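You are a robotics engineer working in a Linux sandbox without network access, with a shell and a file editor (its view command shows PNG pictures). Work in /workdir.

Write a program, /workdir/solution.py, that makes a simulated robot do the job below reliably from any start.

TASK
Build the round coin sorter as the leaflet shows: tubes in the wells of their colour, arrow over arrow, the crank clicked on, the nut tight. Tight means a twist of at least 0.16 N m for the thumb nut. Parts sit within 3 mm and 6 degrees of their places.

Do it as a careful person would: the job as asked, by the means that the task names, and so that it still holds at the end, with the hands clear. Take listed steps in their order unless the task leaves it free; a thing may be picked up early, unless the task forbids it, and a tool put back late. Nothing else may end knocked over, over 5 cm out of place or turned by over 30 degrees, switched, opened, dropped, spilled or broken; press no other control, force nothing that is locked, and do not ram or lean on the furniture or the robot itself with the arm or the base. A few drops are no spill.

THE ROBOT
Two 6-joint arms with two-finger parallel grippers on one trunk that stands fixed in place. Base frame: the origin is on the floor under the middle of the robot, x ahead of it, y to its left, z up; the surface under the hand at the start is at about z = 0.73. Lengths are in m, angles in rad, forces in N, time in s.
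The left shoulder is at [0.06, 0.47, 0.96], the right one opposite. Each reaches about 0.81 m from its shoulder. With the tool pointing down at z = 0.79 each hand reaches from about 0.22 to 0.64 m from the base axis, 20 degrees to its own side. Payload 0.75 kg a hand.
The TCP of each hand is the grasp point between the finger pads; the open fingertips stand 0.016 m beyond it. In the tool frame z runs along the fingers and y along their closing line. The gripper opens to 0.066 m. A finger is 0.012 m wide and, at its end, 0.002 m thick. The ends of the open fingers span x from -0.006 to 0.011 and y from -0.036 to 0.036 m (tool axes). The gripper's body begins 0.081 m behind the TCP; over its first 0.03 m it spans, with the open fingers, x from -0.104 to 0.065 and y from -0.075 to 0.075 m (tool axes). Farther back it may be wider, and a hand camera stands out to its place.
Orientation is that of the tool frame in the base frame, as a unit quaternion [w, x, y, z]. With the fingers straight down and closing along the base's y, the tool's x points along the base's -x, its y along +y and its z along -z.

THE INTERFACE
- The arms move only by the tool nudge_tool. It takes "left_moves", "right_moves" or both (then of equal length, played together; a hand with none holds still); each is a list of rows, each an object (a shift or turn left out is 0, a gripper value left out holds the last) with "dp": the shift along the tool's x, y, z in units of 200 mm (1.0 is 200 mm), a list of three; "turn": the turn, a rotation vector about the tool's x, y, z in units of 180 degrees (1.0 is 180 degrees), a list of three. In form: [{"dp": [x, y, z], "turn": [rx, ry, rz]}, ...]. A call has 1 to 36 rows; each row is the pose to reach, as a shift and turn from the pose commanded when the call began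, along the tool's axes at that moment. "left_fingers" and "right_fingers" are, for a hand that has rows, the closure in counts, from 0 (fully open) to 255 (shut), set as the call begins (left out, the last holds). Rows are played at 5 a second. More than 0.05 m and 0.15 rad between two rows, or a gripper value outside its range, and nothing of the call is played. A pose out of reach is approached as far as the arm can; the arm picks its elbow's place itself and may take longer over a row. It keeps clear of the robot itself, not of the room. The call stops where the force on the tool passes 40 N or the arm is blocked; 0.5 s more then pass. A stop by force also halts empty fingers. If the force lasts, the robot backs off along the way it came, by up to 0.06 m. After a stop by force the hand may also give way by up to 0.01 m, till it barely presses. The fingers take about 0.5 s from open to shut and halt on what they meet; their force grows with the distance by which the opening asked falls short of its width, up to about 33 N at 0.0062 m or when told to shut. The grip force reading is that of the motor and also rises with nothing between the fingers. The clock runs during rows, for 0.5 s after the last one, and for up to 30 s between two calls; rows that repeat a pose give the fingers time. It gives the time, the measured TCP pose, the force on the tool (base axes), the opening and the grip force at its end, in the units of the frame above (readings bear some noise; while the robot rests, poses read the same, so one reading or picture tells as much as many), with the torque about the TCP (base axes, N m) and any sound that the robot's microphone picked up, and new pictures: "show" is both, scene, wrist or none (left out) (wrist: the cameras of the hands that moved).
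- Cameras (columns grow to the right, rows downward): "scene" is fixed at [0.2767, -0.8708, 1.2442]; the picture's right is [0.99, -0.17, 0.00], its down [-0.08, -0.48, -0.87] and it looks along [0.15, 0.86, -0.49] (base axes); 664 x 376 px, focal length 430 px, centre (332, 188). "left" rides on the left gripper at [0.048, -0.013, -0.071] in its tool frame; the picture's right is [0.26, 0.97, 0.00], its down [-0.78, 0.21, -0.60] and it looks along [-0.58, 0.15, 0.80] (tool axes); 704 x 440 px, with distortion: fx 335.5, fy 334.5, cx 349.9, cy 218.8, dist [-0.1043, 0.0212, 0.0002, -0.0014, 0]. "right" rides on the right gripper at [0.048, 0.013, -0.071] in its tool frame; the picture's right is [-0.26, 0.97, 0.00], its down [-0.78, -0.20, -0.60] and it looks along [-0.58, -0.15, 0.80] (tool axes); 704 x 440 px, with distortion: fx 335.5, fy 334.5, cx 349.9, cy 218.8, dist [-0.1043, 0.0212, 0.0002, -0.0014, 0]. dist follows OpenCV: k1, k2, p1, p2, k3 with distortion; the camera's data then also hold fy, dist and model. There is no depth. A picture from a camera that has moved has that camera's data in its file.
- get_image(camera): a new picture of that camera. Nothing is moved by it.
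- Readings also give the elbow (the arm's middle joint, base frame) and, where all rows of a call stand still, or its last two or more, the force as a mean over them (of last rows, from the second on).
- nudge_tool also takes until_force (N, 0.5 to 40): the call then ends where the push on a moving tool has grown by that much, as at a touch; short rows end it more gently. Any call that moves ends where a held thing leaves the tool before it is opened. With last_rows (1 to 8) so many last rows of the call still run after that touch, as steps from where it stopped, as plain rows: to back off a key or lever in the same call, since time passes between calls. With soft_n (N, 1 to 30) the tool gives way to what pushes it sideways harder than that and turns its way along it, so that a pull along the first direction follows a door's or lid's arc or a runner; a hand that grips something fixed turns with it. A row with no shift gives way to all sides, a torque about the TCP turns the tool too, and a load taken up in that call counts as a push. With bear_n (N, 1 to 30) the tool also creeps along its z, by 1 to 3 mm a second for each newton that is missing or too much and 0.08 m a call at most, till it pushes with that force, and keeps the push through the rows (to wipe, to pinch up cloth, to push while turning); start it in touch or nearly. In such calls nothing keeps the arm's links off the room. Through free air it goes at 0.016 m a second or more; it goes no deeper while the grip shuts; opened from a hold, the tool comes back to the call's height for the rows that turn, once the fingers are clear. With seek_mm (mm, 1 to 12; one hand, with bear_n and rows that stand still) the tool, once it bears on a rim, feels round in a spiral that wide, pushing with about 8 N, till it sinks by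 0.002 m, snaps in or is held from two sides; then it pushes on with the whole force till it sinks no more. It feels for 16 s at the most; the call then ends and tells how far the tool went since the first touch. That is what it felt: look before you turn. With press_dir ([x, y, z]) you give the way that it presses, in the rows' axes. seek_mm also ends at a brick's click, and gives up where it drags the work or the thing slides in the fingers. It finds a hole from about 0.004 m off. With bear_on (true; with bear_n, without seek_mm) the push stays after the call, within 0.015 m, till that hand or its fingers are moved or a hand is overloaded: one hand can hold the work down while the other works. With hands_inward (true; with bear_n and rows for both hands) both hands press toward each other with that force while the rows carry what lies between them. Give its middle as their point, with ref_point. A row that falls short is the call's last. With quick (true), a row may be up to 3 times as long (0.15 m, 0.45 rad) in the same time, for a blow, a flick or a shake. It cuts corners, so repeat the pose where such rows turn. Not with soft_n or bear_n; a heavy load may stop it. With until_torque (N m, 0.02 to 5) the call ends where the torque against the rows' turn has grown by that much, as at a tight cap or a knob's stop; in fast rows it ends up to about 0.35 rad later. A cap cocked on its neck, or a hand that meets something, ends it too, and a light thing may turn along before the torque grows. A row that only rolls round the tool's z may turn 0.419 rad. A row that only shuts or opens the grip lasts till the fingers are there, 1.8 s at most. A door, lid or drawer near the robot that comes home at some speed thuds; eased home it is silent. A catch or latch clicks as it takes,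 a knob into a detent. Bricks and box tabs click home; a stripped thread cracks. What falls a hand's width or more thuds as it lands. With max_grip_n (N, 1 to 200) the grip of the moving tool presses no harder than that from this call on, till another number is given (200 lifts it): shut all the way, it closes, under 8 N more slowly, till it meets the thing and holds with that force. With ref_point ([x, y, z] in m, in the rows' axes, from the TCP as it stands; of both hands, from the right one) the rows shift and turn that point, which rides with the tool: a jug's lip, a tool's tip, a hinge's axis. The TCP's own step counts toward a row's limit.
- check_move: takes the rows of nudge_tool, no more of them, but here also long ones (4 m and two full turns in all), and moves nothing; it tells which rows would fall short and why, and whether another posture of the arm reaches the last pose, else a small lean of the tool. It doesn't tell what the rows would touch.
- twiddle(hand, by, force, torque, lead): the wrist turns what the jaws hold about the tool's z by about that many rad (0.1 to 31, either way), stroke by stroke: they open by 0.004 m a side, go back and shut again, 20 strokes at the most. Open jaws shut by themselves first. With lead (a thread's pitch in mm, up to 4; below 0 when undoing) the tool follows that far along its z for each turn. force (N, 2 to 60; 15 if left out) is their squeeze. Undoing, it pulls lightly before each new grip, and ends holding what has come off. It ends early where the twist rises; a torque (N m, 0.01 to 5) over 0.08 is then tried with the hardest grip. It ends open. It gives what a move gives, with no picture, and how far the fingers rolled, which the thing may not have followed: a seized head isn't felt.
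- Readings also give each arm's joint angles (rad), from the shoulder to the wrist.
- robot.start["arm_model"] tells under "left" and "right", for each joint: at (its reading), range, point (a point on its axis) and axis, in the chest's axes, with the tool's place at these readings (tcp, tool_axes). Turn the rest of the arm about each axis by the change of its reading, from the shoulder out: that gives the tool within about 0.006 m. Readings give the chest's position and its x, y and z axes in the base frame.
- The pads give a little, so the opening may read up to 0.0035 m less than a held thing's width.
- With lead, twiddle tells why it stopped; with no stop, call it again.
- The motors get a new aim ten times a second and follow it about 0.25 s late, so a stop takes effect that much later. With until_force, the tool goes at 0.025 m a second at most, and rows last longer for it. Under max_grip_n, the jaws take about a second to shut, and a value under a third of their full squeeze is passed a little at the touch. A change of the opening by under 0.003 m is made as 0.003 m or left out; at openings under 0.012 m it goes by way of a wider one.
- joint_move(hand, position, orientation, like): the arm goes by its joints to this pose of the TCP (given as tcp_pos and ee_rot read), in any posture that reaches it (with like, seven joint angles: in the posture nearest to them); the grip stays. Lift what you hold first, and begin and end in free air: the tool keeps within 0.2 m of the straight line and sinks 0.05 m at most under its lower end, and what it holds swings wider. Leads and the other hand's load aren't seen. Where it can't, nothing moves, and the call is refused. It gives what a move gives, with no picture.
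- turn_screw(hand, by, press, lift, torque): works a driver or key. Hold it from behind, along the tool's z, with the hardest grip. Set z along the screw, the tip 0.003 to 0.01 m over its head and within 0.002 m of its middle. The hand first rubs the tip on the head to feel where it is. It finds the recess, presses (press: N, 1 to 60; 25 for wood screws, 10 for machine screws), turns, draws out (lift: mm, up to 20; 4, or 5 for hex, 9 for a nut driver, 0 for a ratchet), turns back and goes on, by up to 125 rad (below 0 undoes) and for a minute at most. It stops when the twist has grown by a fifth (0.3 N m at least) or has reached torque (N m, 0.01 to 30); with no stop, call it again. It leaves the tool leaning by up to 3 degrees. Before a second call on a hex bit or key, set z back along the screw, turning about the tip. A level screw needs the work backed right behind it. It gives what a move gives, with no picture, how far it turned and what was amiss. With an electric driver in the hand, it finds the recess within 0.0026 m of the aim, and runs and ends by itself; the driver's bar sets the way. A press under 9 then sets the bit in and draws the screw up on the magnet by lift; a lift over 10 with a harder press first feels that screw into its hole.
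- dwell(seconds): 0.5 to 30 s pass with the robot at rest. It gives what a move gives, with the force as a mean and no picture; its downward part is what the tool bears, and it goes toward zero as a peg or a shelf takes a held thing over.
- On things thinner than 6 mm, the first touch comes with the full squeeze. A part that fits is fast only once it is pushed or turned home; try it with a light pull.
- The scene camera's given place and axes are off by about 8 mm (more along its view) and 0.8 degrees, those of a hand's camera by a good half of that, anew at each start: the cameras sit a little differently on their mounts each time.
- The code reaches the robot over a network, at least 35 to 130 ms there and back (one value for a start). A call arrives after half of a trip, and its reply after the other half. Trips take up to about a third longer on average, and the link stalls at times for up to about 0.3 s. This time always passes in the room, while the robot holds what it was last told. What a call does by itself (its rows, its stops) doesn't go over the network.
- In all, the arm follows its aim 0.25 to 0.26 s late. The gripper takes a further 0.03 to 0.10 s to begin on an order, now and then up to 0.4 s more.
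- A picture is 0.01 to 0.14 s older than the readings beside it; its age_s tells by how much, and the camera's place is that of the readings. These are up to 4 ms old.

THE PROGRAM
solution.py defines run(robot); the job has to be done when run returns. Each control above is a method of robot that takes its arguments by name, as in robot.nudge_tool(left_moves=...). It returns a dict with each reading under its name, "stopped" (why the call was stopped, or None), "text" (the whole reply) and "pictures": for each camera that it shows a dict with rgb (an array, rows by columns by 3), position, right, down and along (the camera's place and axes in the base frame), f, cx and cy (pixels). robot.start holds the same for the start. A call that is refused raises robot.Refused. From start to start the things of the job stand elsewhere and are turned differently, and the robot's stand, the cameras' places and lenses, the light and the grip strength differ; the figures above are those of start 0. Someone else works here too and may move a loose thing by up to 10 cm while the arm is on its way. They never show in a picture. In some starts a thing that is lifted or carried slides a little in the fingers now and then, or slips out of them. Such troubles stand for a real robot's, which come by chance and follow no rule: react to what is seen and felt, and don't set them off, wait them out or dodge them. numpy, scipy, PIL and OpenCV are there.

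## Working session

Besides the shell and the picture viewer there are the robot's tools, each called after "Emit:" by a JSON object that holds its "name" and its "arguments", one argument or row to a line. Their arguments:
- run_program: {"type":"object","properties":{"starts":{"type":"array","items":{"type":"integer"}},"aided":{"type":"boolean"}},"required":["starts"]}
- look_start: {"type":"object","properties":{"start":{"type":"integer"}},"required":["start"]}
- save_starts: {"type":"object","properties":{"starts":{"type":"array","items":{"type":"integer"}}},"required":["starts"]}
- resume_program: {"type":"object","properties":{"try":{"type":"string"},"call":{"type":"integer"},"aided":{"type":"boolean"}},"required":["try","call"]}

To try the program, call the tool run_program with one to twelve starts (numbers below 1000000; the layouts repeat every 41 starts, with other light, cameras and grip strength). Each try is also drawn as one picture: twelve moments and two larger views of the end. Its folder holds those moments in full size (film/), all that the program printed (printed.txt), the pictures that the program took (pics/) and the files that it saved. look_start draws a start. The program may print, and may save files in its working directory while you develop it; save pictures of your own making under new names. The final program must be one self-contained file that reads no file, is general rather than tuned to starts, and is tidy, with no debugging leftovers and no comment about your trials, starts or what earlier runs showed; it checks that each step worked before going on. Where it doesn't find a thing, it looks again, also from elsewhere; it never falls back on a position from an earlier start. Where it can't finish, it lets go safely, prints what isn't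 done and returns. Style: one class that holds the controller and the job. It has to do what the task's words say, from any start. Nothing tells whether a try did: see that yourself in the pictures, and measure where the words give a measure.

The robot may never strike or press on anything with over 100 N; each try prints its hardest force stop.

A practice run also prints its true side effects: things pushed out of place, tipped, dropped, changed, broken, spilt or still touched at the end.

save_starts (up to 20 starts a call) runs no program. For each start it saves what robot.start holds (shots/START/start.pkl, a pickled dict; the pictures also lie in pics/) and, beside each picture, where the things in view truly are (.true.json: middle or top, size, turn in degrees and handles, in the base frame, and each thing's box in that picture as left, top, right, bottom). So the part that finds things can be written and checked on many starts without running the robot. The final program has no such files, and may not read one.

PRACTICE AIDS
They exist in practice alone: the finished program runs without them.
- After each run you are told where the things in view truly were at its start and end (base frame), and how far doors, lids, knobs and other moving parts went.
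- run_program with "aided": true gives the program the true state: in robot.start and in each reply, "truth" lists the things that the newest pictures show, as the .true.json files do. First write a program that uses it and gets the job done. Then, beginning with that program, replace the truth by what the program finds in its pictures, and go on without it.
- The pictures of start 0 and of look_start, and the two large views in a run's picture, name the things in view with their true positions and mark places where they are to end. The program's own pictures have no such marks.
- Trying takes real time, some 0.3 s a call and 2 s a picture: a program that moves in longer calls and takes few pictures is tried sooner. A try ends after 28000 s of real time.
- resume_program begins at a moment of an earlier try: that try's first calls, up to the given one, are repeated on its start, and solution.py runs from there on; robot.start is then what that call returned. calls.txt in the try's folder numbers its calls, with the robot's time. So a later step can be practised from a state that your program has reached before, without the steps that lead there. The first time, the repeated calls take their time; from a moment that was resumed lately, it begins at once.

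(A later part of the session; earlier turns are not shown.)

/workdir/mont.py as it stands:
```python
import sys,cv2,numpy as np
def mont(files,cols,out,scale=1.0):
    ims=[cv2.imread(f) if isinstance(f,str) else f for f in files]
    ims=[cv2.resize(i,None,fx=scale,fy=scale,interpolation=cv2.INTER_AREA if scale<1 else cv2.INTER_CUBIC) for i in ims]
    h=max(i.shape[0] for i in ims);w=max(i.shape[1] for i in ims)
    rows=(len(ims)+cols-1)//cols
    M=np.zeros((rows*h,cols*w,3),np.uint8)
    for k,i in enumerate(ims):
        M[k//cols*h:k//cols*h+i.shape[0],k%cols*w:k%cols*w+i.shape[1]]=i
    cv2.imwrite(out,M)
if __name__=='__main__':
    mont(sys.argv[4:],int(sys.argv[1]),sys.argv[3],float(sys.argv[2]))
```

View /workdir/v/m.png

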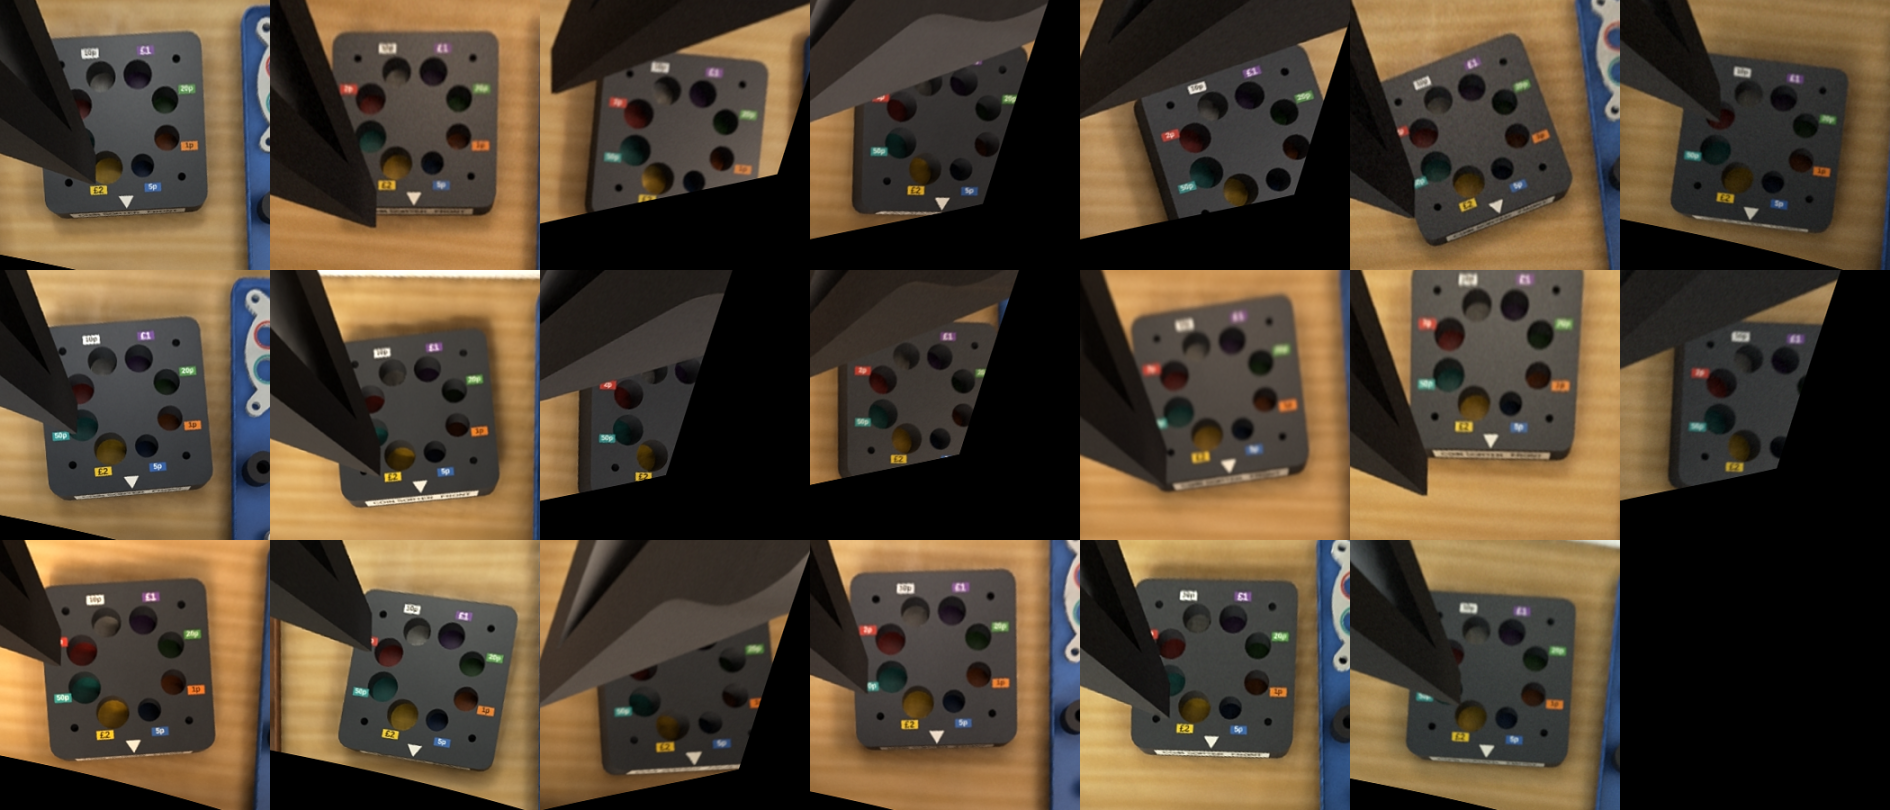

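```bash
cd /workdir; ls -la; wc -l *.py
```

```text
total 112
drwxr-xr-x  7 agent agent 4096 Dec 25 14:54 .
drwxr-xr-x 22 root  root  4096 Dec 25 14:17 ..
-rw-r--r--  1 agent agent 1187 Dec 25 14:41 ba1.pkl
-rw-r--r--  1 agent agent 1986 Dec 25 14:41 ba1.py
-rw-r--r--  1 agent agent 1560 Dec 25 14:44 ba2.pkl
-rw-r--r--  1 agent agent 8606 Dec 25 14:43 ba2.py
-rw-r--r--  1 agent agent 1475 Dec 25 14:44 ba3.py
-rw-r--r--  1 agent agent 1354 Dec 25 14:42 err1.py
-rw-r--r--  1 agent agent 2195 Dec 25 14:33 exp1.py
-rw-r--r--  1 agent agent 3754 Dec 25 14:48 exp2.py
-rw-r--r--  1 agent agent 3020 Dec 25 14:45 fing.py
-rw-r--r--  1 agent agent 1061 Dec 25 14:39 kin.py
-rw-r--r--  1 agent agent 2047 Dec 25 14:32 lib0.py
-rw-r--r--  1 agent agent  616 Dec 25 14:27 mont.py
drwxr-xr-x  2 agent agent 4096 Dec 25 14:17 pics
drwxr-xr-x  6 agent agent 4096 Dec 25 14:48 runs
-rw-r--r--  1 agent agent  318 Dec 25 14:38 sh.py
drwxr-xr-x 22 agent agent 4096 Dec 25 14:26 shots
-rw-r--r--  1 agent agent 7244 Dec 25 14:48 solution.py
drwxr-xr-x  3 agent agent 4096 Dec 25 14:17 start0
drwxr-xr-x  2 agent agent 4096 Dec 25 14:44 v
-rw-r--r--  1 agent agent 6018 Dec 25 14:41 vis0.py
-rw-r--r--  1 agent agent  382 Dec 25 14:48 z0.py
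   40 ba1.py
  133 ba2.py
   18 ba3.py
   23 err1.py
   37 exp1.py
   61 exp2.py
   49 fing.py
   23 kin.py
   32 lib0.py
   12 mont.py
    8 sh.py
  117 solution.py
  102 vis0.py
    1 z0.py
  656 total
```

```bash
cd /workdir; cat kin.py vis0.py
```

```text
import numpy as np
from scipy.spatial.transform import Rotation as Rot
def rv(w): return Rot.from_rotvec(w).as_matrix()
def Rq(q): return Rot.from_quat([q[1],q[2],q[3],q[0]]).as_matrix()
class Arm:
    def __init__(s,m,chest):
        J=[0,1,3,4,5,6]
        s.at=np.array(m['at'])[J]; s.pt=np.array(m['point'])[J]+chest; s.ax=np.array(m['axis'])[J]
        s.ax/=np.linalg.norm(s.ax,axis=1)[:,None]
        s.tcp=np.array(m['tcp'])+chest; s.R=Rot.from_matrix(np.array(m['tool_axes']).T).as_matrix()
    def fk(s,q):
        R=np.eye(3);t=np.zeros(3);ax=[];pt=[]
        for i in range(6):
            ax.append(R@s.ax[i]);pt.append(R@s.pt[i]+t)
            Ri=rv(s.ax[i]*(q[i]-s.at[i])); t=t+R@(s.pt[i]-Ri@s.pt[i]); R=R@Ri
        p=R@s.tcp+t; ax=np.array(ax);pt=np.array(pt)
        return p,R@s.R,np.vstack([np.cross(ax,p-pt).T,ax.T])
    def ik(s,p,R,q):
        q=q.copy()
        for _ in range(30):
            p0,R0,J=s.fk(q); e=np.r_[p-p0,Rot.from_matrix(R@R0.T).as_rotvec()]
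            q+=np.linalg.solve(J.T@J+1e-8*np.eye(6),J.T@e)
        return q
import numpy as np,cv2,pickle
from scipy.spatial.transform import Rotation as Rot
def rv(w): return Rot.from_rotvec(w).as_matrix()
def Rq(q): return Rot.from_quat([q[1],q[2],q[3],q[0]]).as_matrix()
class View:
    def __init__(s,pic):
        s.rgb=pic['rgb']; s.img=cv2.GaussianBlur(pic['rgb'].astype(np.float32),(0,0),0.7)
        s.R=Rot.from_matrix(np.array([pic['right'],pic['down'],pic['along']]).T).as_matrix(); s.c=np.array(pic['position'],float)
        s.f=np.array([pic['f'],pic.get('fy',pic['f'])]); s.pp=np.array([pic['cx'],pic['cy']]); s.d=np.array(pic.get('dist',np.zeros(5)),float)
        s.R0=s.R.copy(); s.c0=s.c.copy()
    def pc(s,P):
        z=np.maximum(P[...,2],1e-3); x=P[...,0]/z;y=P[...,1]/z; r2=np.minimum(x*x+y*y,4); k1,k2,p1,p2,k3=s.d
        g=1+r2*(k1+r2*(k2+r2*k3))
        return np.stack([x*g+2*p1*x*y+p2*(r2+2*x*x),y*g+p1*(r2+2*y*y)+2*p2*x*y],-1)*s.f+s.pp-0.5
    def proj(s,P): return s.pc((np.asarray(P)-s.c)@s.R)
    def rayc(s,uv):
        uv=np.asarray(uv,float).reshape(-1,1,2)+0.5
        K=np.array([[s.f[0],0,s.pp[0]],[0,s.f[1],s.pp[1]],[0,0,1]])
        n=cv2.undistortPointsIter(uv,K,s.d,None,None,(3,30,1e-9)).reshape(-1,2)
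        return np.c_[n,np.ones(len(n))]
    def onz(s,uv,z):
        r=s.rayc(uv)@s.R.T; return s.c+r*((z-s.c[2])/r[:,2])[:,None]
    def top(s,c,z,half,res):
        g=np.arange(-half,half,res); X,Y=np.meshgrid(g,g)
        P=np.stack([c[0]-Y,c[1]-X,np.full_like(X,z)],-1); uv=s.proj(P).astype(np.float32)
        return cv2.remap(s.rgb,uv[...,0],uv[...,1],cv2.INTER_CUBIC)
def load(run):
    L=pickle.load(open(run+'/log.pkl','rb'))
    for e in L:
        if e['o'].get('pictures'): e['v']=View(e['o']['pictures'][e['h']])
    return L
from scipy.ndimage import map_coordinates
def circle(c,r,n=24):
    a=(np.arange(n)+.5)*2*np.pi/n; u=np.c_[np.cos(a),np.sin(a),0*a]
    return np.c_[np.asarray(c)+r*u,np.c_[-u[:,1],u[:,0],0*a]]
def line(a,b,n,m=0.15):
    a=np.array(a,float);b=np.array(b,float);t=np.linspace(m,1-m,n)[:,None]
    return np.c_[a+(b-a)*t,np.tile((b-a)/np.linalg.norm(b-a),(n,1))]
def poly(ps,n,m=0.2): return np.vstack([line(ps[i],ps[(i+1)%len(ps)],n if np.isscalar(n) else n[i],m) for i in range(len(ps))])
def samp(img,uv):
    sh=uv.shape[:-1]; u=uv.reshape(-1,2)
    x=np.clip(u[:,0],0,img.shape[1]-1.001);y=np.clip(u[:,1],0,img.shape[0]-1.001);i=x.astype(int);j=y.astype(int);a=(x-i)[:,None];b=(y-j)[:,None]
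    return ((img[j,i]*(1-a)+img[j,i+1]*a)*(1-b)+(img[j+1,i]*(1-a)+img[j+1,i+1]*a)*b).reshape(*sh,-1)
def edges(v,uv,n,rad,thr=2.5):
    t=np.arange(-rad-1,rad+1.01,0.5); tg=np.c_[-n[:,1],n[:,0]]
    pr=sum(samp(v.img,uv[:,None]+t[None,:,None]*n[:,None]+k*tg[:,None]) for k in(-1,0,1))/3
    g=np.linalg.norm(pr[:,2:]-pr[:,:-2],axis=2)/1.73; t=t[1:-1]
    pk=(g[:,1:-1]>=g[:,:-2])&(g[:,1:-1]>g[:,2:])
    sc=np.where(pk,np.sqrt(g[:,1:-1])*np.exp(-0.5*(t[1:-1]/rad)**2),0); k=sc.argmax(1)+1; i=np.arange(len(uv))
    a,b,c=g[i,k-1],g[i,k],g[i,k+1]; d=t[k]+0.25*(a-c)/np.minimum(a-2*b+c,-1e-6)
    H,W=v.img.shape[:2]
    ok=(sc.max(1)>0)&(b>thr)&(uv[:,0]>3)&(uv[:,0]<W-4)&(uv[:,1]>3)&(uv[:,1]<H-4)
    if hasattr(v,'mask'): ok&=v.mask[np.clip(uv[:,1].astype(int),0,H-1),np.clip(uv[:,0].astype(int),0,W-1)]==0
    return np.where(ok,d,0),ok
def normals(v,M):
    uv=v.proj(M[:,:3]); t=v.proj(M[:,:3]+1e-4*M[:,3:6])-uv; t/=np.linalg.norm(t,axis=1)[:,None]+1e-12
    return uv,np.c_[t[:,1],-t[:,0]]
def place(M,R,t): return np.c_[M[:,:3]@R.T+t,M[:,3:6]@R.T]
def rz(a): return rv([0,0,a])
def gfit(fn,x,rads,sig=None,eps=1e-5,it=2):
    # fn(x)-> list of (view, M world); views may be re-posed by fn
    x=np.array(x,float);x0=x.copy()
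    W=np.zeros(len(x)) if sig is None else 1/np.array(sig,float)**2
    for rad in rads:
        obs=[]
        for v,M in fn(x):
            uv,n=normals(v,M); d,ok=edges(v,uv,n,rad); obs.append((uv+d[:,None]*n,n,ok))
        res=lambda x:np.concatenate([(((v.proj(M[:,:3])-q)*n).sum(1))[ok] for (v,M),(q,n,ok) in zip(fn(x),obs)])
        r=res(x); J=np.stack([(res(x+eps*e)-r)/eps for e in np.eye(len(x))],1)
        dx=np.zeros(len(x))
        for _ in range(6):
            rr=r+J@dx; w=1/(1+(rr/max(0.3,rad/5))**2)**2/0.3**2
            H=J.T@(J*w[:,None])+np.diag(W+1e-3); dx=-np.linalg.solve(H,J.T@(w*r)+W*(x-x0))
        x=x+dx
    r=res(x)
    return x,r,np.sqrt(np.diag(np.linalg.inv(H)))
def fingermask(L,h):
    ims=np.array([e['v'].rgb.max(2) for e in L if e['h']==h and 'v' in e and e['tag']!='fing'])
    m=(np.percentile(ims,80,axis=0)<95).astype(np.uint8)
    return cv2.dilate(cv2.morphologyEx(m,cv2.MORPH_CLOSE,np.ones((9,9),np.uint8)),np.ones((9,9),np.uint8))
def draw(v,Ms,col=(0,255,0),im=None,S=1):
    if im is None: im=cv2.resize(v.rgb[:,:,::-1],None,fx=S,fy=S,interpolation=cv2.INTER_CUBIC)
    for p in v.proj(Ms[:,:3]):
        if np.abs(p).max()<3000: cv2.circle(im,tuple(int(a) for a in np.round(((p+.5)*S-.5)*16)),12,col,-1,cv2.LINE_AA,4)
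    return im
def match(v,M,c,z,half,yaws,res=0.001,blur=1.5):
    top=v.top(c,z,half,res).astype(np.float32); g=np.arange(-half,half,res); X,Y=np.meshgrid(g,g)
    uv=v.proj(np.stack([c[0]-Y,c[1]-X,np.full_like(X,z)],-1)).astype(np.float32)
    ok=cv2.erode(cv2.remap(1-v.mask,uv[...,0],uv[...,1],cv2.INTER_NEAREST),np.ones((3,3),np.uint8))
    gx=cv2.Sobel(top,-1,1,0)/8;gy=cv2.Sobel(top,-1,0,1)/8
    a=(gx*gx-gy*gy).sum(2);b=2*(gx*gy).sum(2);m=np.hypot(a,b);k=ok/(m+60)
    a=cv2.GaussianBlur(a*k,(0,0),blur);b=cv2.GaussianBlur(b*k,(0,0),blur)
    best=(-1,)
    for yaw in yaws:
        Q=place(M,rz(yaw),np.zeros(3)); r=int(np.abs(Q[:,:2]).max()/res)+2
        j=np.round(-Q[:,1]/res).astype(int)+r;i=np.round(-Q[:,0]/res).astype(int)+r
        nx,ny=Q[:,3],-Q[:,4]
        ta=np.zeros((2*r+1,)*2,np.float32);tb=ta.copy();np.add.at(ta,(i,j),nx*nx-ny*ny);np.add.at(tb,(i,j),2*nx*ny)
        s=cv2.filter2D(a,-1,ta,borderType=0)+cv2.filter2D(b,-1,tb,borderType=0)
        i,j=np.unravel_index(s.argmax(),s.shape)
        if s[i,j]/len(M)>best[0]: best=(s[i,j]/len(M),c[0]-g[i],c[1]-g[j],yaw)
    return best
```

```bash
cd /workdir; cat ba2.py; cat lib0.py; cat solution.py
```

```text
from vis0 import *
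from kin import Arm
from mont import mont
import copy,sys
from scipy.optimize import least_squares
np.set_printoptions(suppress=True,linewidth=200,precision=2)
L=load('runs/004_start0');S=pickle.load(open('shots/0/start.pkl','rb'))
A={h:Arm(S['arm_model'][h],np.array(S['chest position'])) for h in('left','right')}
for h in('left','right'):
    m=fingermask(L,h);mp=[];mr=[]
    for e in L:
        if e['h']==h and 'v' in e:
            v=e['v'];v.mask=m;o=e['o'];v.h=h;v.p=np.array(o[h+'_tcp_pos']);v.Rt=Rq(o[h+'_ee_rot']);v.q=np.array(o[h+'_joint angles'])[[0,1,3,4,5,6]]
            mp.append(v.Rt.T@(v.c0-v.p));mr.append(v.Rt.T@v.R0)
    if __name__=='__main__':print(h,np.mean(mp,0)*1000,Rot.from_matrix(mr).mean().as_rotvec()*1000)
ang=np.radians([-22.5,22.5,67.5,112.5,157.5,202.5,247.5,292.5])
COIN=np.array([23.43,24.5,25.9,27.3,28.4,18,20.3,21.4])/1000
PH=0.088/2**.5
def base():
    M=[circle([.052*np.cos(a),.052*np.sin(a),0],r,32) for a,r in zip(ang,COIN/2+.00365)]
    M+=[circle([sx*PH,sy*PH,0],.0043,16) for sx in(-1,1) for sy in(-1,1)]
    for k,a in enumerate(ang):
        c=np.array([.078*np.cos(a),.078*np.sin(a),0])
        M.append(poly([c+[sx*.00455,sy*.00907,0] for sx,sy in[(1,1),(-1,1),(-1,-1),(1,-1)]],[3,6,3,6]))
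    M.append(poly([[-.09335,0,0],[-.0799,-.0083,0],[-.0799,.0083,0]],6))
    M+=[line([-.07,s*.09,0],[.07,s*.09,0],20) for s in(-1,1)]+[line([x,-.07,0],[x,.07,0],20) for x in(-.095,.09)]
    return np.vstack(M)
def arc(c,r,a0,a1,n):
    a=np.linspace(a0,a1,n); u=np.c_[np.cos(a),np.sin(a),0*a]
    return np.c_[np.asarray(c)+r*u,np.c_[-u[:,1],u[:,0],0*a]]
def sil(c,cy,n=8):
    x,y,r,z0,z1=cy; d=c[:2]-[x,y];D=np.hypot(*d)
    a=np.arctan2(d[1],d[0]);b=np.arccos(min(r/D,1))
    return np.vstack([line([x+r*np.cos(a+s*b),y+r*np.sin(a+s*b),z0],[x+r*np.cos(a+s*b),y+r*np.sin(a+s*b),z1],n,.1) for s in(-1,1)])
def hidden(P,c,cy,m=0.0003):
    x,y,r,z0,z1=cy;d=c-P;o=P[:,:2]-[x,y]
    a=(d[:,:2]**2).sum(1)+1e-12;b=(o*d[:,:2]).sum(1);q=b*b-a*((o*o).sum(1)-(r-m)**2);s=np.sqrt(np.maximum(q,0))
    t0=np.maximum((-b-s)/a,np.maximum((z0+m-P[:,2])/d[:,2],0));t1=np.minimum((-b+s)/a,(z1-m-P[:,2])/d[:,2])
    return (q>0)&(t1>t0)
pol=lambda r,a,z:[r*np.cos(a),r*np.sin(a),z]
D4=np.radians([45,135,225,315])
G={'plate':dict(t=4,R=74,hole=.6,ri=1.3,ro=3.6,eh=4.6,er=11,sr=6,sz=50,tr=3,tz=64,a0=87,a1=74,aw=8),
 'ring':dict(h=24,ro=72,ri=69,et=4,eh=4.6,er=11),
 'wheel':dict(t=3,R=66,nR=54,nr=15.5,hr=13,hz=24,tr=11,tz=26,hole=6.4,hole2=6.4),
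 'crank':dict(hr=16,hz=18,hole=6.5,aw=7,az=18,kx=52,kr=8,k0=18,k1=38,ktr=6,kz=41,al=59),
 'nut':dict(R=14,h=14,hole=3.3),'collar':dict(R=11,h=10,hole=6.5),
 'tube':dict(ro=3.2,ri=.8,h=75,b=2),'pillar':dict(r=7,z0=16,z1=78,pr=4,pz=89,tr=2.8,tz=92)}
def shape(n,g,k=0):
    g={a:b/1000 for a,b in g.items()};globals().update({'_'+a:b for a,b in g.items()});O=lambda z:[0,0,z]
    if n=='base': return base(),[]
    if n=='plate':
        M=[circle(pol(.052,a,_t),c/2+dr,20) for a,c in zip(ang,COIN) for dr in(_hole,_ro)]
        M+=[circle(pol(.088,a,_t),_eh,12) for a in D4]+[arc(pol(.088,a,_t),_er,a-1.5,a+1.5,9) for a in D4]
        M+=[arc(O(_t),_R,a+.25,a+1.32,12) for a in D4[[0,2,3]]]+[poly([[-_a0,0,_t],[-_a1,-_aw,_t],[-_a1,_aw,_t]],5)]
        M+=[circle(O(_t),_sr,16),circle(O(_sz),_sr,16),circle(O(_tz),_tr,10)]
        return np.vstack(M),[(0,0,_sr,_t,_sz),(0,0,_tr,_sz,_tz)]
    if n=='ring':
        M=[circle(O(_h),_ro,80),circle(O(_h),_ri,80)]+[circle(pol(.088,a,_et),_eh,12) for a in D4]+[arc(pol(.088,a,_et),_er,a-1.5,a+1.5,9) for a in D4]
        return np.vstack(M),[(0,0,_ro,0,_h)]
    if n=='wheel':
        a6=np.radians(np.arange(30,390,60))
        M=[arc(pol(_nR,a,_t),_nr,a+1.1,a+2*np.pi-1.1,20) for a in a6]+[arc(O(_t),_R,a+.26,a+.79,10) for a in a6]
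        M+=[circle(O(_t),_hr),circle(O(_hz),_hr),circle(O(_tz),_tr),circle(O(_tz),_hole)]
        return np.vstack(M),[(0,0,_hr,_t,_hz)]
    if n=='crank':
        M=[circle(O(_hz),_hr,32),circle(O(_hz),_hole),circle(O(0),_hr,32),circle([0,-_kx,_k1],_kr),circle([0,-_kx,_k0],_kr),circle([0,-_kx,_kz],_ktr)]+[line([s*_aw,-.018,_az],[s*_aw,-.045,_az],10) for s in(-1,1)]+[line([-_aw,-_al,_az],[_aw,-_al,_az],5)]
        return np.vstack(M),[(0,0,_hr,0,_hz),(0,-_kx,_kr,_k0,_k1)]
    if n=='nut':
        return np.vstack([poly([pol(_R,a,z) for a in np.radians(np.arange(0,360,30))],3) for z in(0,_h)]+[circle(O(_h),_hole,16)]),[(0,0,_R*.97,0,_h)]
    if n=='collar': return np.vstack([circle(O(_h),_R),circle(O(0),_R),circle(O(_h),_hole)]),[(0,0,_R,0,_h)]
    if n=='tube':
        r=COIN[k]/2; return np.vstack([circle(O(_h),r+_ro),circle(O(_h),r+_ri),circle(O(_b),r+_ro)]),[(0,0,r+_ro,_b,_h)]
    if n=='pillar': return np.vstack([circle(O(_z1),_r,16),circle(O(_z0),_r,16),circle(O(_pz),_pr,12),circle(O(_tz),_tr,12)]),[(0,0,_r,_z0,_z1),(0,0,_pr,_z1,_pz)]
Z=.734
OBJ=[('base',0,[.4765,-.06,.752]),('plate',0,[.516,-.288,Z]),('ring',0,[.334,-.39,Z]),('crank',0,[.379,-.232,Z]),('nut',0,[.513,-.428,Z]),('collar',0,[.299,-.248,Z]),('wheel',0,[.54,.307,Z])]
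OBJ+=[('tube',k,[x,y,Z]) for k,(x,y) in enumerate([(.32,.212),(.4,.344),(.32,.278),(.32,.146),(.4,.212),(.4,.278),(.32,.344),(.4,.146)])]
OBJ+=[('pillar',0,[x,y,Z]) for x in(.505,.57) for y in(.14,.2)]
def contour(v,n,g,k,R,t,keep=None):
    M,cy=shape(n,g,k);c=R.T@(v.c-t)
    M=np.vstack([M]+[sil(c,y) for y in cy])
    if keep is None:
        keep=np.ones(len(M),bool)
        for y in cy: keep&=~hidden(M[:,:3],c,y)
        keep&=((M[:,:3]@R.T+t-v.c)@v.R[:,2])>.03
        return place(M[keep],R,t),keep
    return place(M[keep],R,t)
def lever(v):
    p,R,J=A[v.h].fk(v.q); return np.r_[0,J[2,1],J[2,2],J[2,3],J[2,4],0]
def posed(v,z):
    if not hasattr(v,'f0'): v.f0=A[v.h].fk(v.q);v.lv=lever(v)
    p0,R0,_=v.f0;p1,R1,_=A[v.h].fk(v.q+z[:6]+v.lv*np.r_[0,z[12:16],0]);Dr=R1@R0.T;w=copy.copy(v)
    w.R=Dr@v.Rt@rv(z[9:12])@v.Rt.T@v.R0; w.c=Dr@(v.c0-v.p+v.Rt@z[6:9])+v.p+p1-p0+z[16:19]; return w
SIG=np.r_[[.05]*6,[.005]*3,[.01]*3,[.03]*4,[.003]*3]
def calib(D,z0=None,pr=False):
    def res(z,pr=False):
        r=[]
        for v,Rt,ct,P,sg in D:
            w=posed(v,z);a=np.r_[(w.R@Rt.T@(P-ct)+w.c-P)*1000,Rot.from_matrix(w.R@Rt.T).as_rotvec(degrees=True)];r.append(a/sg)
            if pr: print(v.i,a)
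        return np.r_[np.ravel(r),z/SIG]
    z=least_squares(res,np.zeros(19),loss='soft_l1',f_scale=2).x
    if pr: res(z,True)
    print(np.degrees(z[:6]),z[6:9]*1000,np.degrees(z[9:12]),z[12:16]*1000,z[16:]*1000)
    return z
def pose(v,x,B):
    w=copy.copy(v); D=rv(x[3:6]); w.R=D@v.R; w.c=D@(v.c-B)+B+x[:3]; return w
for i,e in enumerate(L):
    if 'v' in e: e['v'].i=i
if __name__=='__main__':
    ids,x=pickle.load(open('ba1.pkl','rb'));B=np.array([.474,-.06,.752]);D={'left':[],'right':[]}
    sg=np.r_[.2,.2,.2,.05,.05,.05]
        w=pose(L[i]['v'],x[35+6*k:41+6*k],B);D[w.h].append((L[i]['v'],w.R,w.c+[.0025,0,0],B,sg))
    Zc={h:calib(D[h]) for h in D}
    # plate, wheel, tubes as further anchors
    for tag,h,obs in [('plate','right',[1]),('ring','right',[2]),('wheel','left',[6]),('tubes','left',list(range(7,15)))]:
        n=OBJ[obs[0]][0];vs=[posed(e['v'],Zc[h]) for e in L if e['tag']==tag];P=np.mean([OBJ[j][2] for j in obs],0);X=[]
        for v in vs:
            zt={'plate':.004,'ring':.024,'wheel':.003,'tubes':.075}[tag]
            M=np.vstack([place(shape(n,G[n],OBJ[j][1])[0],np.eye(3),np.array(OBJ[j][2])-P) for j in obs]);M=M[abs(M[:,2]-zt)<1e-4]
            s,a,b,yaw=match(v,M,P,P[2]+zt,.16,np.radians([0] if tag=='ring' else[-2,-1,0,1,2]))
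            x0=np.r_[rz(-yaw)@(P-[a,b,P[2]]),0,0,-yaw];w=pose(v,x0,P)
            kp=[contour(w,n,G[n],OBJ[j][1],np.eye(3),np.array(OBJ[j][2]))[1] for j in obs]
            f=lambda w,g,kp:(w,np.vstack([contour(w,n,g,OBJ[j][1],np.eye(3),np.array(OBJ[j][2]),k) for j,k in zip(obs,kp)]))
            x,r,sd=gfit(lambda x:[f(pose(v,x,P),G[n],kp)],x0,[8,6,4,3,2],[.003]*3+[.01]*3);X.append((x,kp))
        ks=list(G[n]);m=len(ks)
        fn=lambda x:[f(pose(v,x[m+6*k:m+6+6*k],P),dict(zip(ks,x[:m]*1000)),X[k][1]) for k,v in enumerate(vs)]
        x,r,sd=gfit(fn,np.r_[[G[n][k]/1000 for k in ks],np.ravel([a[0] for a in X])],[5,4,3,2,2,2],np.r_[[1e-6 if (n,k) in[('plate','t'),('ring','h'),('wheel','t'),('tube','h')] else .003 for k in ks],([.003]*3+[.01]*3)*len(vs)])
        print(n,{k:round(float(a*1000),2) for k,a in zip(ks,x)},np.median(abs(r)));G[n]=dict(zip(ks,x[:m]*1000))
        for w,M in fn(x): D[h].append((L[w.i]['v'],w.R,w.c,P,sg*2))
        Zc[h]=calib(D[h])
    for h in D: Zc[h]=calib(D[h],pr=True)
    pickle.dump((Zc,G),open('ba2.pkl','wb'))
import numpy as np, pickle, time
from scipy.spatial.transform import Rotation as Rot
DOWN=np.diag([-1.,1,-1])
def Rq(q): return Rot.from_quat([q[1],q[2],q[3],q[0]]).as_matrix()
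def rz(a): return Rot.from_euler('z',a,degrees=True).as_matrix()
def ry(a): return Rot.from_euler('y',a,degrees=True).as_matrix()
def tool(yaw,tilt): return rz(yaw)@ry(-tilt)@DOWN
SH={'left':np.array([.06,.47,.96]),'right':np.array([.06,-.47,.96])}
def reach(h,p,R): return np.linalg.norm(np.array(p)-0.2*R[:,2]-SH[h])
CAMP={'left':np.array([.048,-.013,-.071]),'right':np.array([.048,.013,-.071])}
CAMA={'left':np.array([-.577,.153,.802]),'right':np.array([-.577,-.153,.802])}
CAMD={'left':np.array([-.776,.207,-.597]),'right':np.array([-.776,-.207,-.597])}
def lookpose(h,t,d,yaw,tilt,up=0.2):
    R=tool(yaw,tilt); a=CAMA[h]-up*CAMD[h]; a/=np.linalg.norm(a)
    return np.array(t)-R@(a*d+CAMP[h]),R
class C:
    def __init__(s,robot):
        s.r=robot; s.last=robot.start; s.log=[]
        s.cmd={h:(np.array(s.last[h+'_tcp_pos']),DOWN.copy()) for h in('left','right')}
    def go(s,h,p,R,show='wrist',step=0.04,hold=2,tag='',**k):
        p0,R0=s.cmd[h]; p=np.array(p,float)
        if reach(h,p,R)>0.598: print('skip',tag,p,reach(h,p,R)); return
        d=R0.T@(p-p0); w=Rot.from_matrix(R0.T@R).as_rotvec()
        n=int(max(1,np.ceil(np.linalg.norm(d)/step),np.ceil(np.linalg.norm(w)/0.14)))
        rows=[dict(dp=list(d*min(i,n)/n/0.2),turn=list(w*min(i,n)/n/np.pi)) for i in range(1,n+1+hold)]
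        t0=time.time()
        o=s.r.nudge_tool(**{h+'_moves':rows},show=show,**k)
        s.cmd[h]=(p,R); s.last=o; s.log.append(dict(h=h,p=p,R=R,o=o,tag=tag))
        print(len(s.log)-1,tag,h,np.round(p,3),'err',np.round((np.array(o[h+'_tcp_pos'])-p)*1000,1),np.round(Rot.from_matrix(Rq(o[h+'_ee_rot'])@R.T).as_rotvec(degrees=True),2),o['stopped'],o['t'],o[h+'_contact_force'],'%.1fs'%(time.time()-t0),[o[k] for k in o if 'reach' in k])
        return o
    def look(s,h,t,d,yaw,tilt,tag='',**k):
        p,R=lookpose(h,t,d,yaw,tilt); return s.go(h,p,R,tag=tag,**k)
import numpy as np, pickle, time
from scipy.spatial.transform import Rotation as Rot
DOWN=np.diag([-1.,1,-1])
def Rq(q): return Rot.from_quat([q[1],q[2],q[3],q[0]]).as_matrix()
def rz(a): return Rot.from_euler('z',a,degrees=True).as_matrix()
def ry(a): return Rot.from_euler('y',a,degrees=True).as_matrix()
def tool(yaw,tilt): return rz(yaw)@ry(-tilt)@DOWN
SH={'left':np.array([.06,.47,.96]),'right':np.array([.06,-.47,.96])}
def reach(h,p,R): return np.linalg.norm(np.array(p)-0.2*R[:,2]-SH[h])
CAMP={'left':np.array([.048,-.013,-.071]),'right':np.array([.048,.013,-.071])}
CAMA={'left':np.array([-.577,.153,.802]),'right':np.array([-.577,-.153,.802])}
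CAMD={'left':np.array([-.776,.207,-.597]),'right':np.array([-.776,-.207,-.597])}
def lookpose(h,t,d,yaw,tilt,up=0.2):
    R=tool(yaw,tilt); a=CAMA[h]-up*CAMD[h]; a/=np.linalg.norm(a)
    return np.array(t)-R@(a*d+CAMP[h]),R
class C:
    def __init__(s,robot):
        s.r=robot; s.last=robot.start; s.log=[]
        s.cmd={h:(np.array(s.last[h+'_tcp_pos']),DOWN.copy()) for h in('left','right')}
    def go(s,h,p,R,show='wrist',step=0.04,hold=2,tag='',**k):
        p0,R0=s.cmd[h]; p=np.array(p,float)
        if reach(h,p,R)>0.598: print('skip',tag,p,reach(h,p,R)); return
        d=R0.T@(p-p0); w=Rot.from_matrix(R0.T@R).as_rotvec()
        n=int(max(1,np.ceil(np.linalg.norm(d)/step),np.ceil(np.linalg.norm(w)/0.14)))
        rows=[dict(dp=list(d*min(i,n)/n/0.2),turn=list(w*min(i,n)/n/np.pi)) for i in range(1,n+1+hold)]
        t0=time.time()
        o=s.r.nudge_tool(**{h+'_moves':rows},show=show,**k)
        s.cmd[h]=(p,R); s.last=o; s.log.append(dict(h=h,p=p,R=R,o=o,tag=tag))
        print(len(s.log)-1,tag,h,np.round(p,3),'err',np.round((np.array(o[h+'_tcp_pos'])-p)*1000,1),np.round(Rot.from_matrix(Rq(o[h+'_ee_rot'])@R.T).as_rotvec(degrees=True),2),o['stopped'],o['t'],o[h+'_contact_force'],'%.1fs'%(time.time()-t0),[o[k] for k in o if 'reach' in k])
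        return o
    def look(s,h,t,d,yaw,tilt,tag='',**k):
        p,R=lookpose(h,t,d,yaw,tilt); return s.go(h,p,R,tag=tag,**k)
import numpy as np
from scipy.spatial.transform import Rotation as Rot
def rv(w): return Rot.from_rotvec(w).as_matrix()
def Rq(q): return Rot.from_quat([q[1],q[2],q[3],q[0]]).as_matrix()
class Arm:
    def __init__(s,m,chest):
        J=[0,1,3,4,5,6]
        s.at=np.array(m['at'])[J]; s.pt=np.array(m['point'])[J]+chest; s.ax=np.array(m['axis'])[J]
        s.ax/=np.linalg.norm(s.ax,axis=1)[:,None]
        s.tcp=np.array(m['tcp'])+chest; s.R=Rot.from_matrix(np.array(m['tool_axes']).T).as_matrix()
    def fk(s,q):
        R=np.eye(3);t=np.zeros(3);ax=[];pt=[]
        for i in range(6):
            ax.append(R@s.ax[i]);pt.append(R@s.pt[i]+t)
            Ri=rv(s.ax[i]*(q[i]-s.at[i])); t=t+R@(s.pt[i]-Ri@s.pt[i]); R=R@Ri
        p=R@s.tcp+t; ax=np.array(ax);pt=np.array(pt)
        return p,R@s.R,np.vstack([np.cross(ax,p-pt).T,ax.T])
    def ik(s,p,R,q):
        q=q.copy()
        for _ in range(30):
            p0,R0,J=s.fk(q); e=np.r_[p-p0,Rot.from_matrix(R@R0.T).as_rotvec()]
            q+=np.linalg.solve(J.T@J+1e-8*np.eye(6),J.T@e)
        return q
ZC={'left': [0.02863, -0.0004, -0.01196, -0.0912, -0.00551, 0.07845, -0.00122, 0.00181, -0.003, 0.00207, 0.00051, -0.00337, -0.0102, -0.00701, -0.00198, 0.01236, -0.00315, -0.00336, -0.00307], 'right': [-0.00951, -0.00336, 0.00119, 0.03889, 0.02764, 0.03575, -0.00013, -0.00186, -0.00186, -0.00146, 0.00288, 0.00141, -0.00383, 0.00308, 0.01377, 0.00477, 0.00544, -0.003, -0.00173]}
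JJ=[0,1,3,4,5,6]
def quat(R): return list(np.roll(Rot.from_matrix(R).as_quat(),1))
class D(C):
    def __init__(s,robot):
        C.__init__(s,robot); S=robot.start
        s.A={h:Arm(S['arm_model'][h],np.array(S['chest position'])) for h in('left','right')}
    def q(s,h):
        o=s.last; return s.A[h].ik(np.array(o[h+'_tcp_pos']),Rq(o[h+'_ee_rot']),np.array(o[h+'_joint angles'])[JJ])
    def qc(s,h): return s.A[h].ik(*s.cmd[h],s.q(h))
    def rows(s,h,poses,tag='',show='none',**k):
        p0,R0=s.cmd[h]
        rows=[dict(dp=list(R0.T@(p-p0)/0.2),turn=list(Rot.from_matrix(R0.T@R).as_rotvec()/np.pi)) for p,R in poses]
        o=s.r.nudge_tool(**{h+'_moves':rows},show=show,**k); s.last=o; s.cmd[h]=poses[-1]
        s.log.append(dict(h=h,p=poses[-1][0],R=poses[-1][1],o=o,tag=tag,q=s.q(h),qc=s.qc(h)))
        print(len(s.log)-1,tag,np.round((s.qc(h)-s.q(h))*1000,1),o[h+'_contact_force'],o[h+'_wrist_torque'],o[h+'_tcp_pos'],o[h+'_opening'],o['stopped'],o['t'])
        return o
    def jgo(s,h,dq,fr,tag='',**k):
        q=s.qc(h); return s.rows(h,[s.A[h].fk(q+dq*f)[:2] for f in fr],tag,**k)
    def jm(s,h,p,R):
        o=s.r.joint_move(hand=h,position=list(p),orientation=quat(R)); s.last=o; s.cmd[h]=(np.array(p),R)
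        print('jm',np.round((s.qc(h)-s.q(h))*1000,1),o['t']); return o
    def toread(s,h,p,R):
        z=np.array(ZC[h]);A=s.A[h];qt=A.ik(np.array(p)-z[16:19],R,s.q(h));J=A.fk(qt)[2]
        return qt-z[:6]-np.r_[0,J[2,1:5]*z[12:16],0]
    def true(s,h,p,R,n=2,tag='',**k):
        qd=s.toread(h,p,R);off=s.qc(h)-s.q(h)
        for i in range(n):
            s.go(h,*s.A[h].fk(qd+off)[:2],show='none',step=0.02,hold=1,tag=tag,**k); off=s.qc(h)-s.q(h)
def run(robot):
    c=D(robot); np.set_printoptions(suppress=True,linewidth=200)
    print(c.jm('left',[0.31,0.3,1.0],DOWN)['text'])
    c.jm('right',[0.33,-0.25,0.98],DOWN)
    print(robot.check_move(left_moves=[dict(dp=[0,0,.1])])['text'])
    for h,p,yaw,tilt in [('left',[.30,.35,.92],-30,0),('left',[.45,.3,.92],-30,10),('left',[.33,.06,.88],-55,0),('left',[.40,.0,.88],-55,15),('left',[.46,-.05,.88],-55,30),('left',[.3,.3,.98],-30,0),
                         ('right',[.36,-.02,.90],55,0),('right',[.35,-.3,.86],30,0),('right',[.35,-.05,.86],100,0)]:
        c.go(h,p,tool(yaw,tilt),show='none')
        sg=np.array([1,1,1,1,1,1.])*np.array([.02,.06,.05,.02,.04,.02])*np.array([1,-1,1,1,-1,1])
        c.jgo(h,sg,[.4,.7,.9,1],'A');c.jgo(h,sg*.1,[.5,1],'a');c.jgo(h,sg*.05,[1],'a')
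        c.jgo(h,-sg*1.15,[.4,.7,.9,1],'B');c.jgo(h,-sg*.1,[.5,1],'b');c.jgo(h,-sg*.05,[1],'b')
    h='right'
    c.true(h,[.31,-.05,.77],tool(55,0),right_fingers=255,tag='hover')
    c.true(h,[.31,-.05,.752],tool(55,0),tag='hover')
    p,R=c.cmd[h]
    for k in range(1,9): c.rows(h,[(p-[0,0,.004*k-.002],R),(p-[0,0,.004*k],R),(p-[0,0,.004*k],R),(p-[0,0,.004*k],R)],'press')
    c.go(h,p+[0,0,.03],R,show='none')
    o=c.rows(h,[(p+[0,0,.03-.01*k],R) for k in range(1,7)],'until',until_force=5);print(o['text'])
    c.rows(h,[c.cmd[h]]*3,'zero')
    p,R=c.cmd[h]
    c.rows(h,[(p+[0,0,.01*k],R) for k in range(1,7)],'up')
    c.jm(h,[.33,-.08,.84],tool(45,0))
    B=np.array([.4765,-.06,.752]);W=lambda a:B+.052*np.array([np.cos(np.radians(a)),np.sin(np.radians(a)),0])
    m=(W(202.5)+W(247.5))/2;R=tool(45,0);m=m-R[:,0]*.003
    c.true(h,m+[0,0,.03],R,n=3,right_fingers=130,tag='over')
    c.true(h,m+[0,0,.006],R,n=2,tag='in')
    c.rows(h,[c.cmd[h]]*4,'grip',show='both',right_fingers=255)
    p,R=c.cmd[h]
    for k in range(1,5): c.rows(h,[(p+np.array([-.1,.05,0])*(k-1+f)/4,R) for f in(.25,.5,.75,1)],'drag')
    c.rows(h,[c.cmd[h]]*4,'open',show='both',right_fingers=150)
    p,R=c.cmd[h]
    c.go(h,p+[0,0,.12],R,show='both')
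    pickle.dump(c.log,open('log.pkl','wb'))
```

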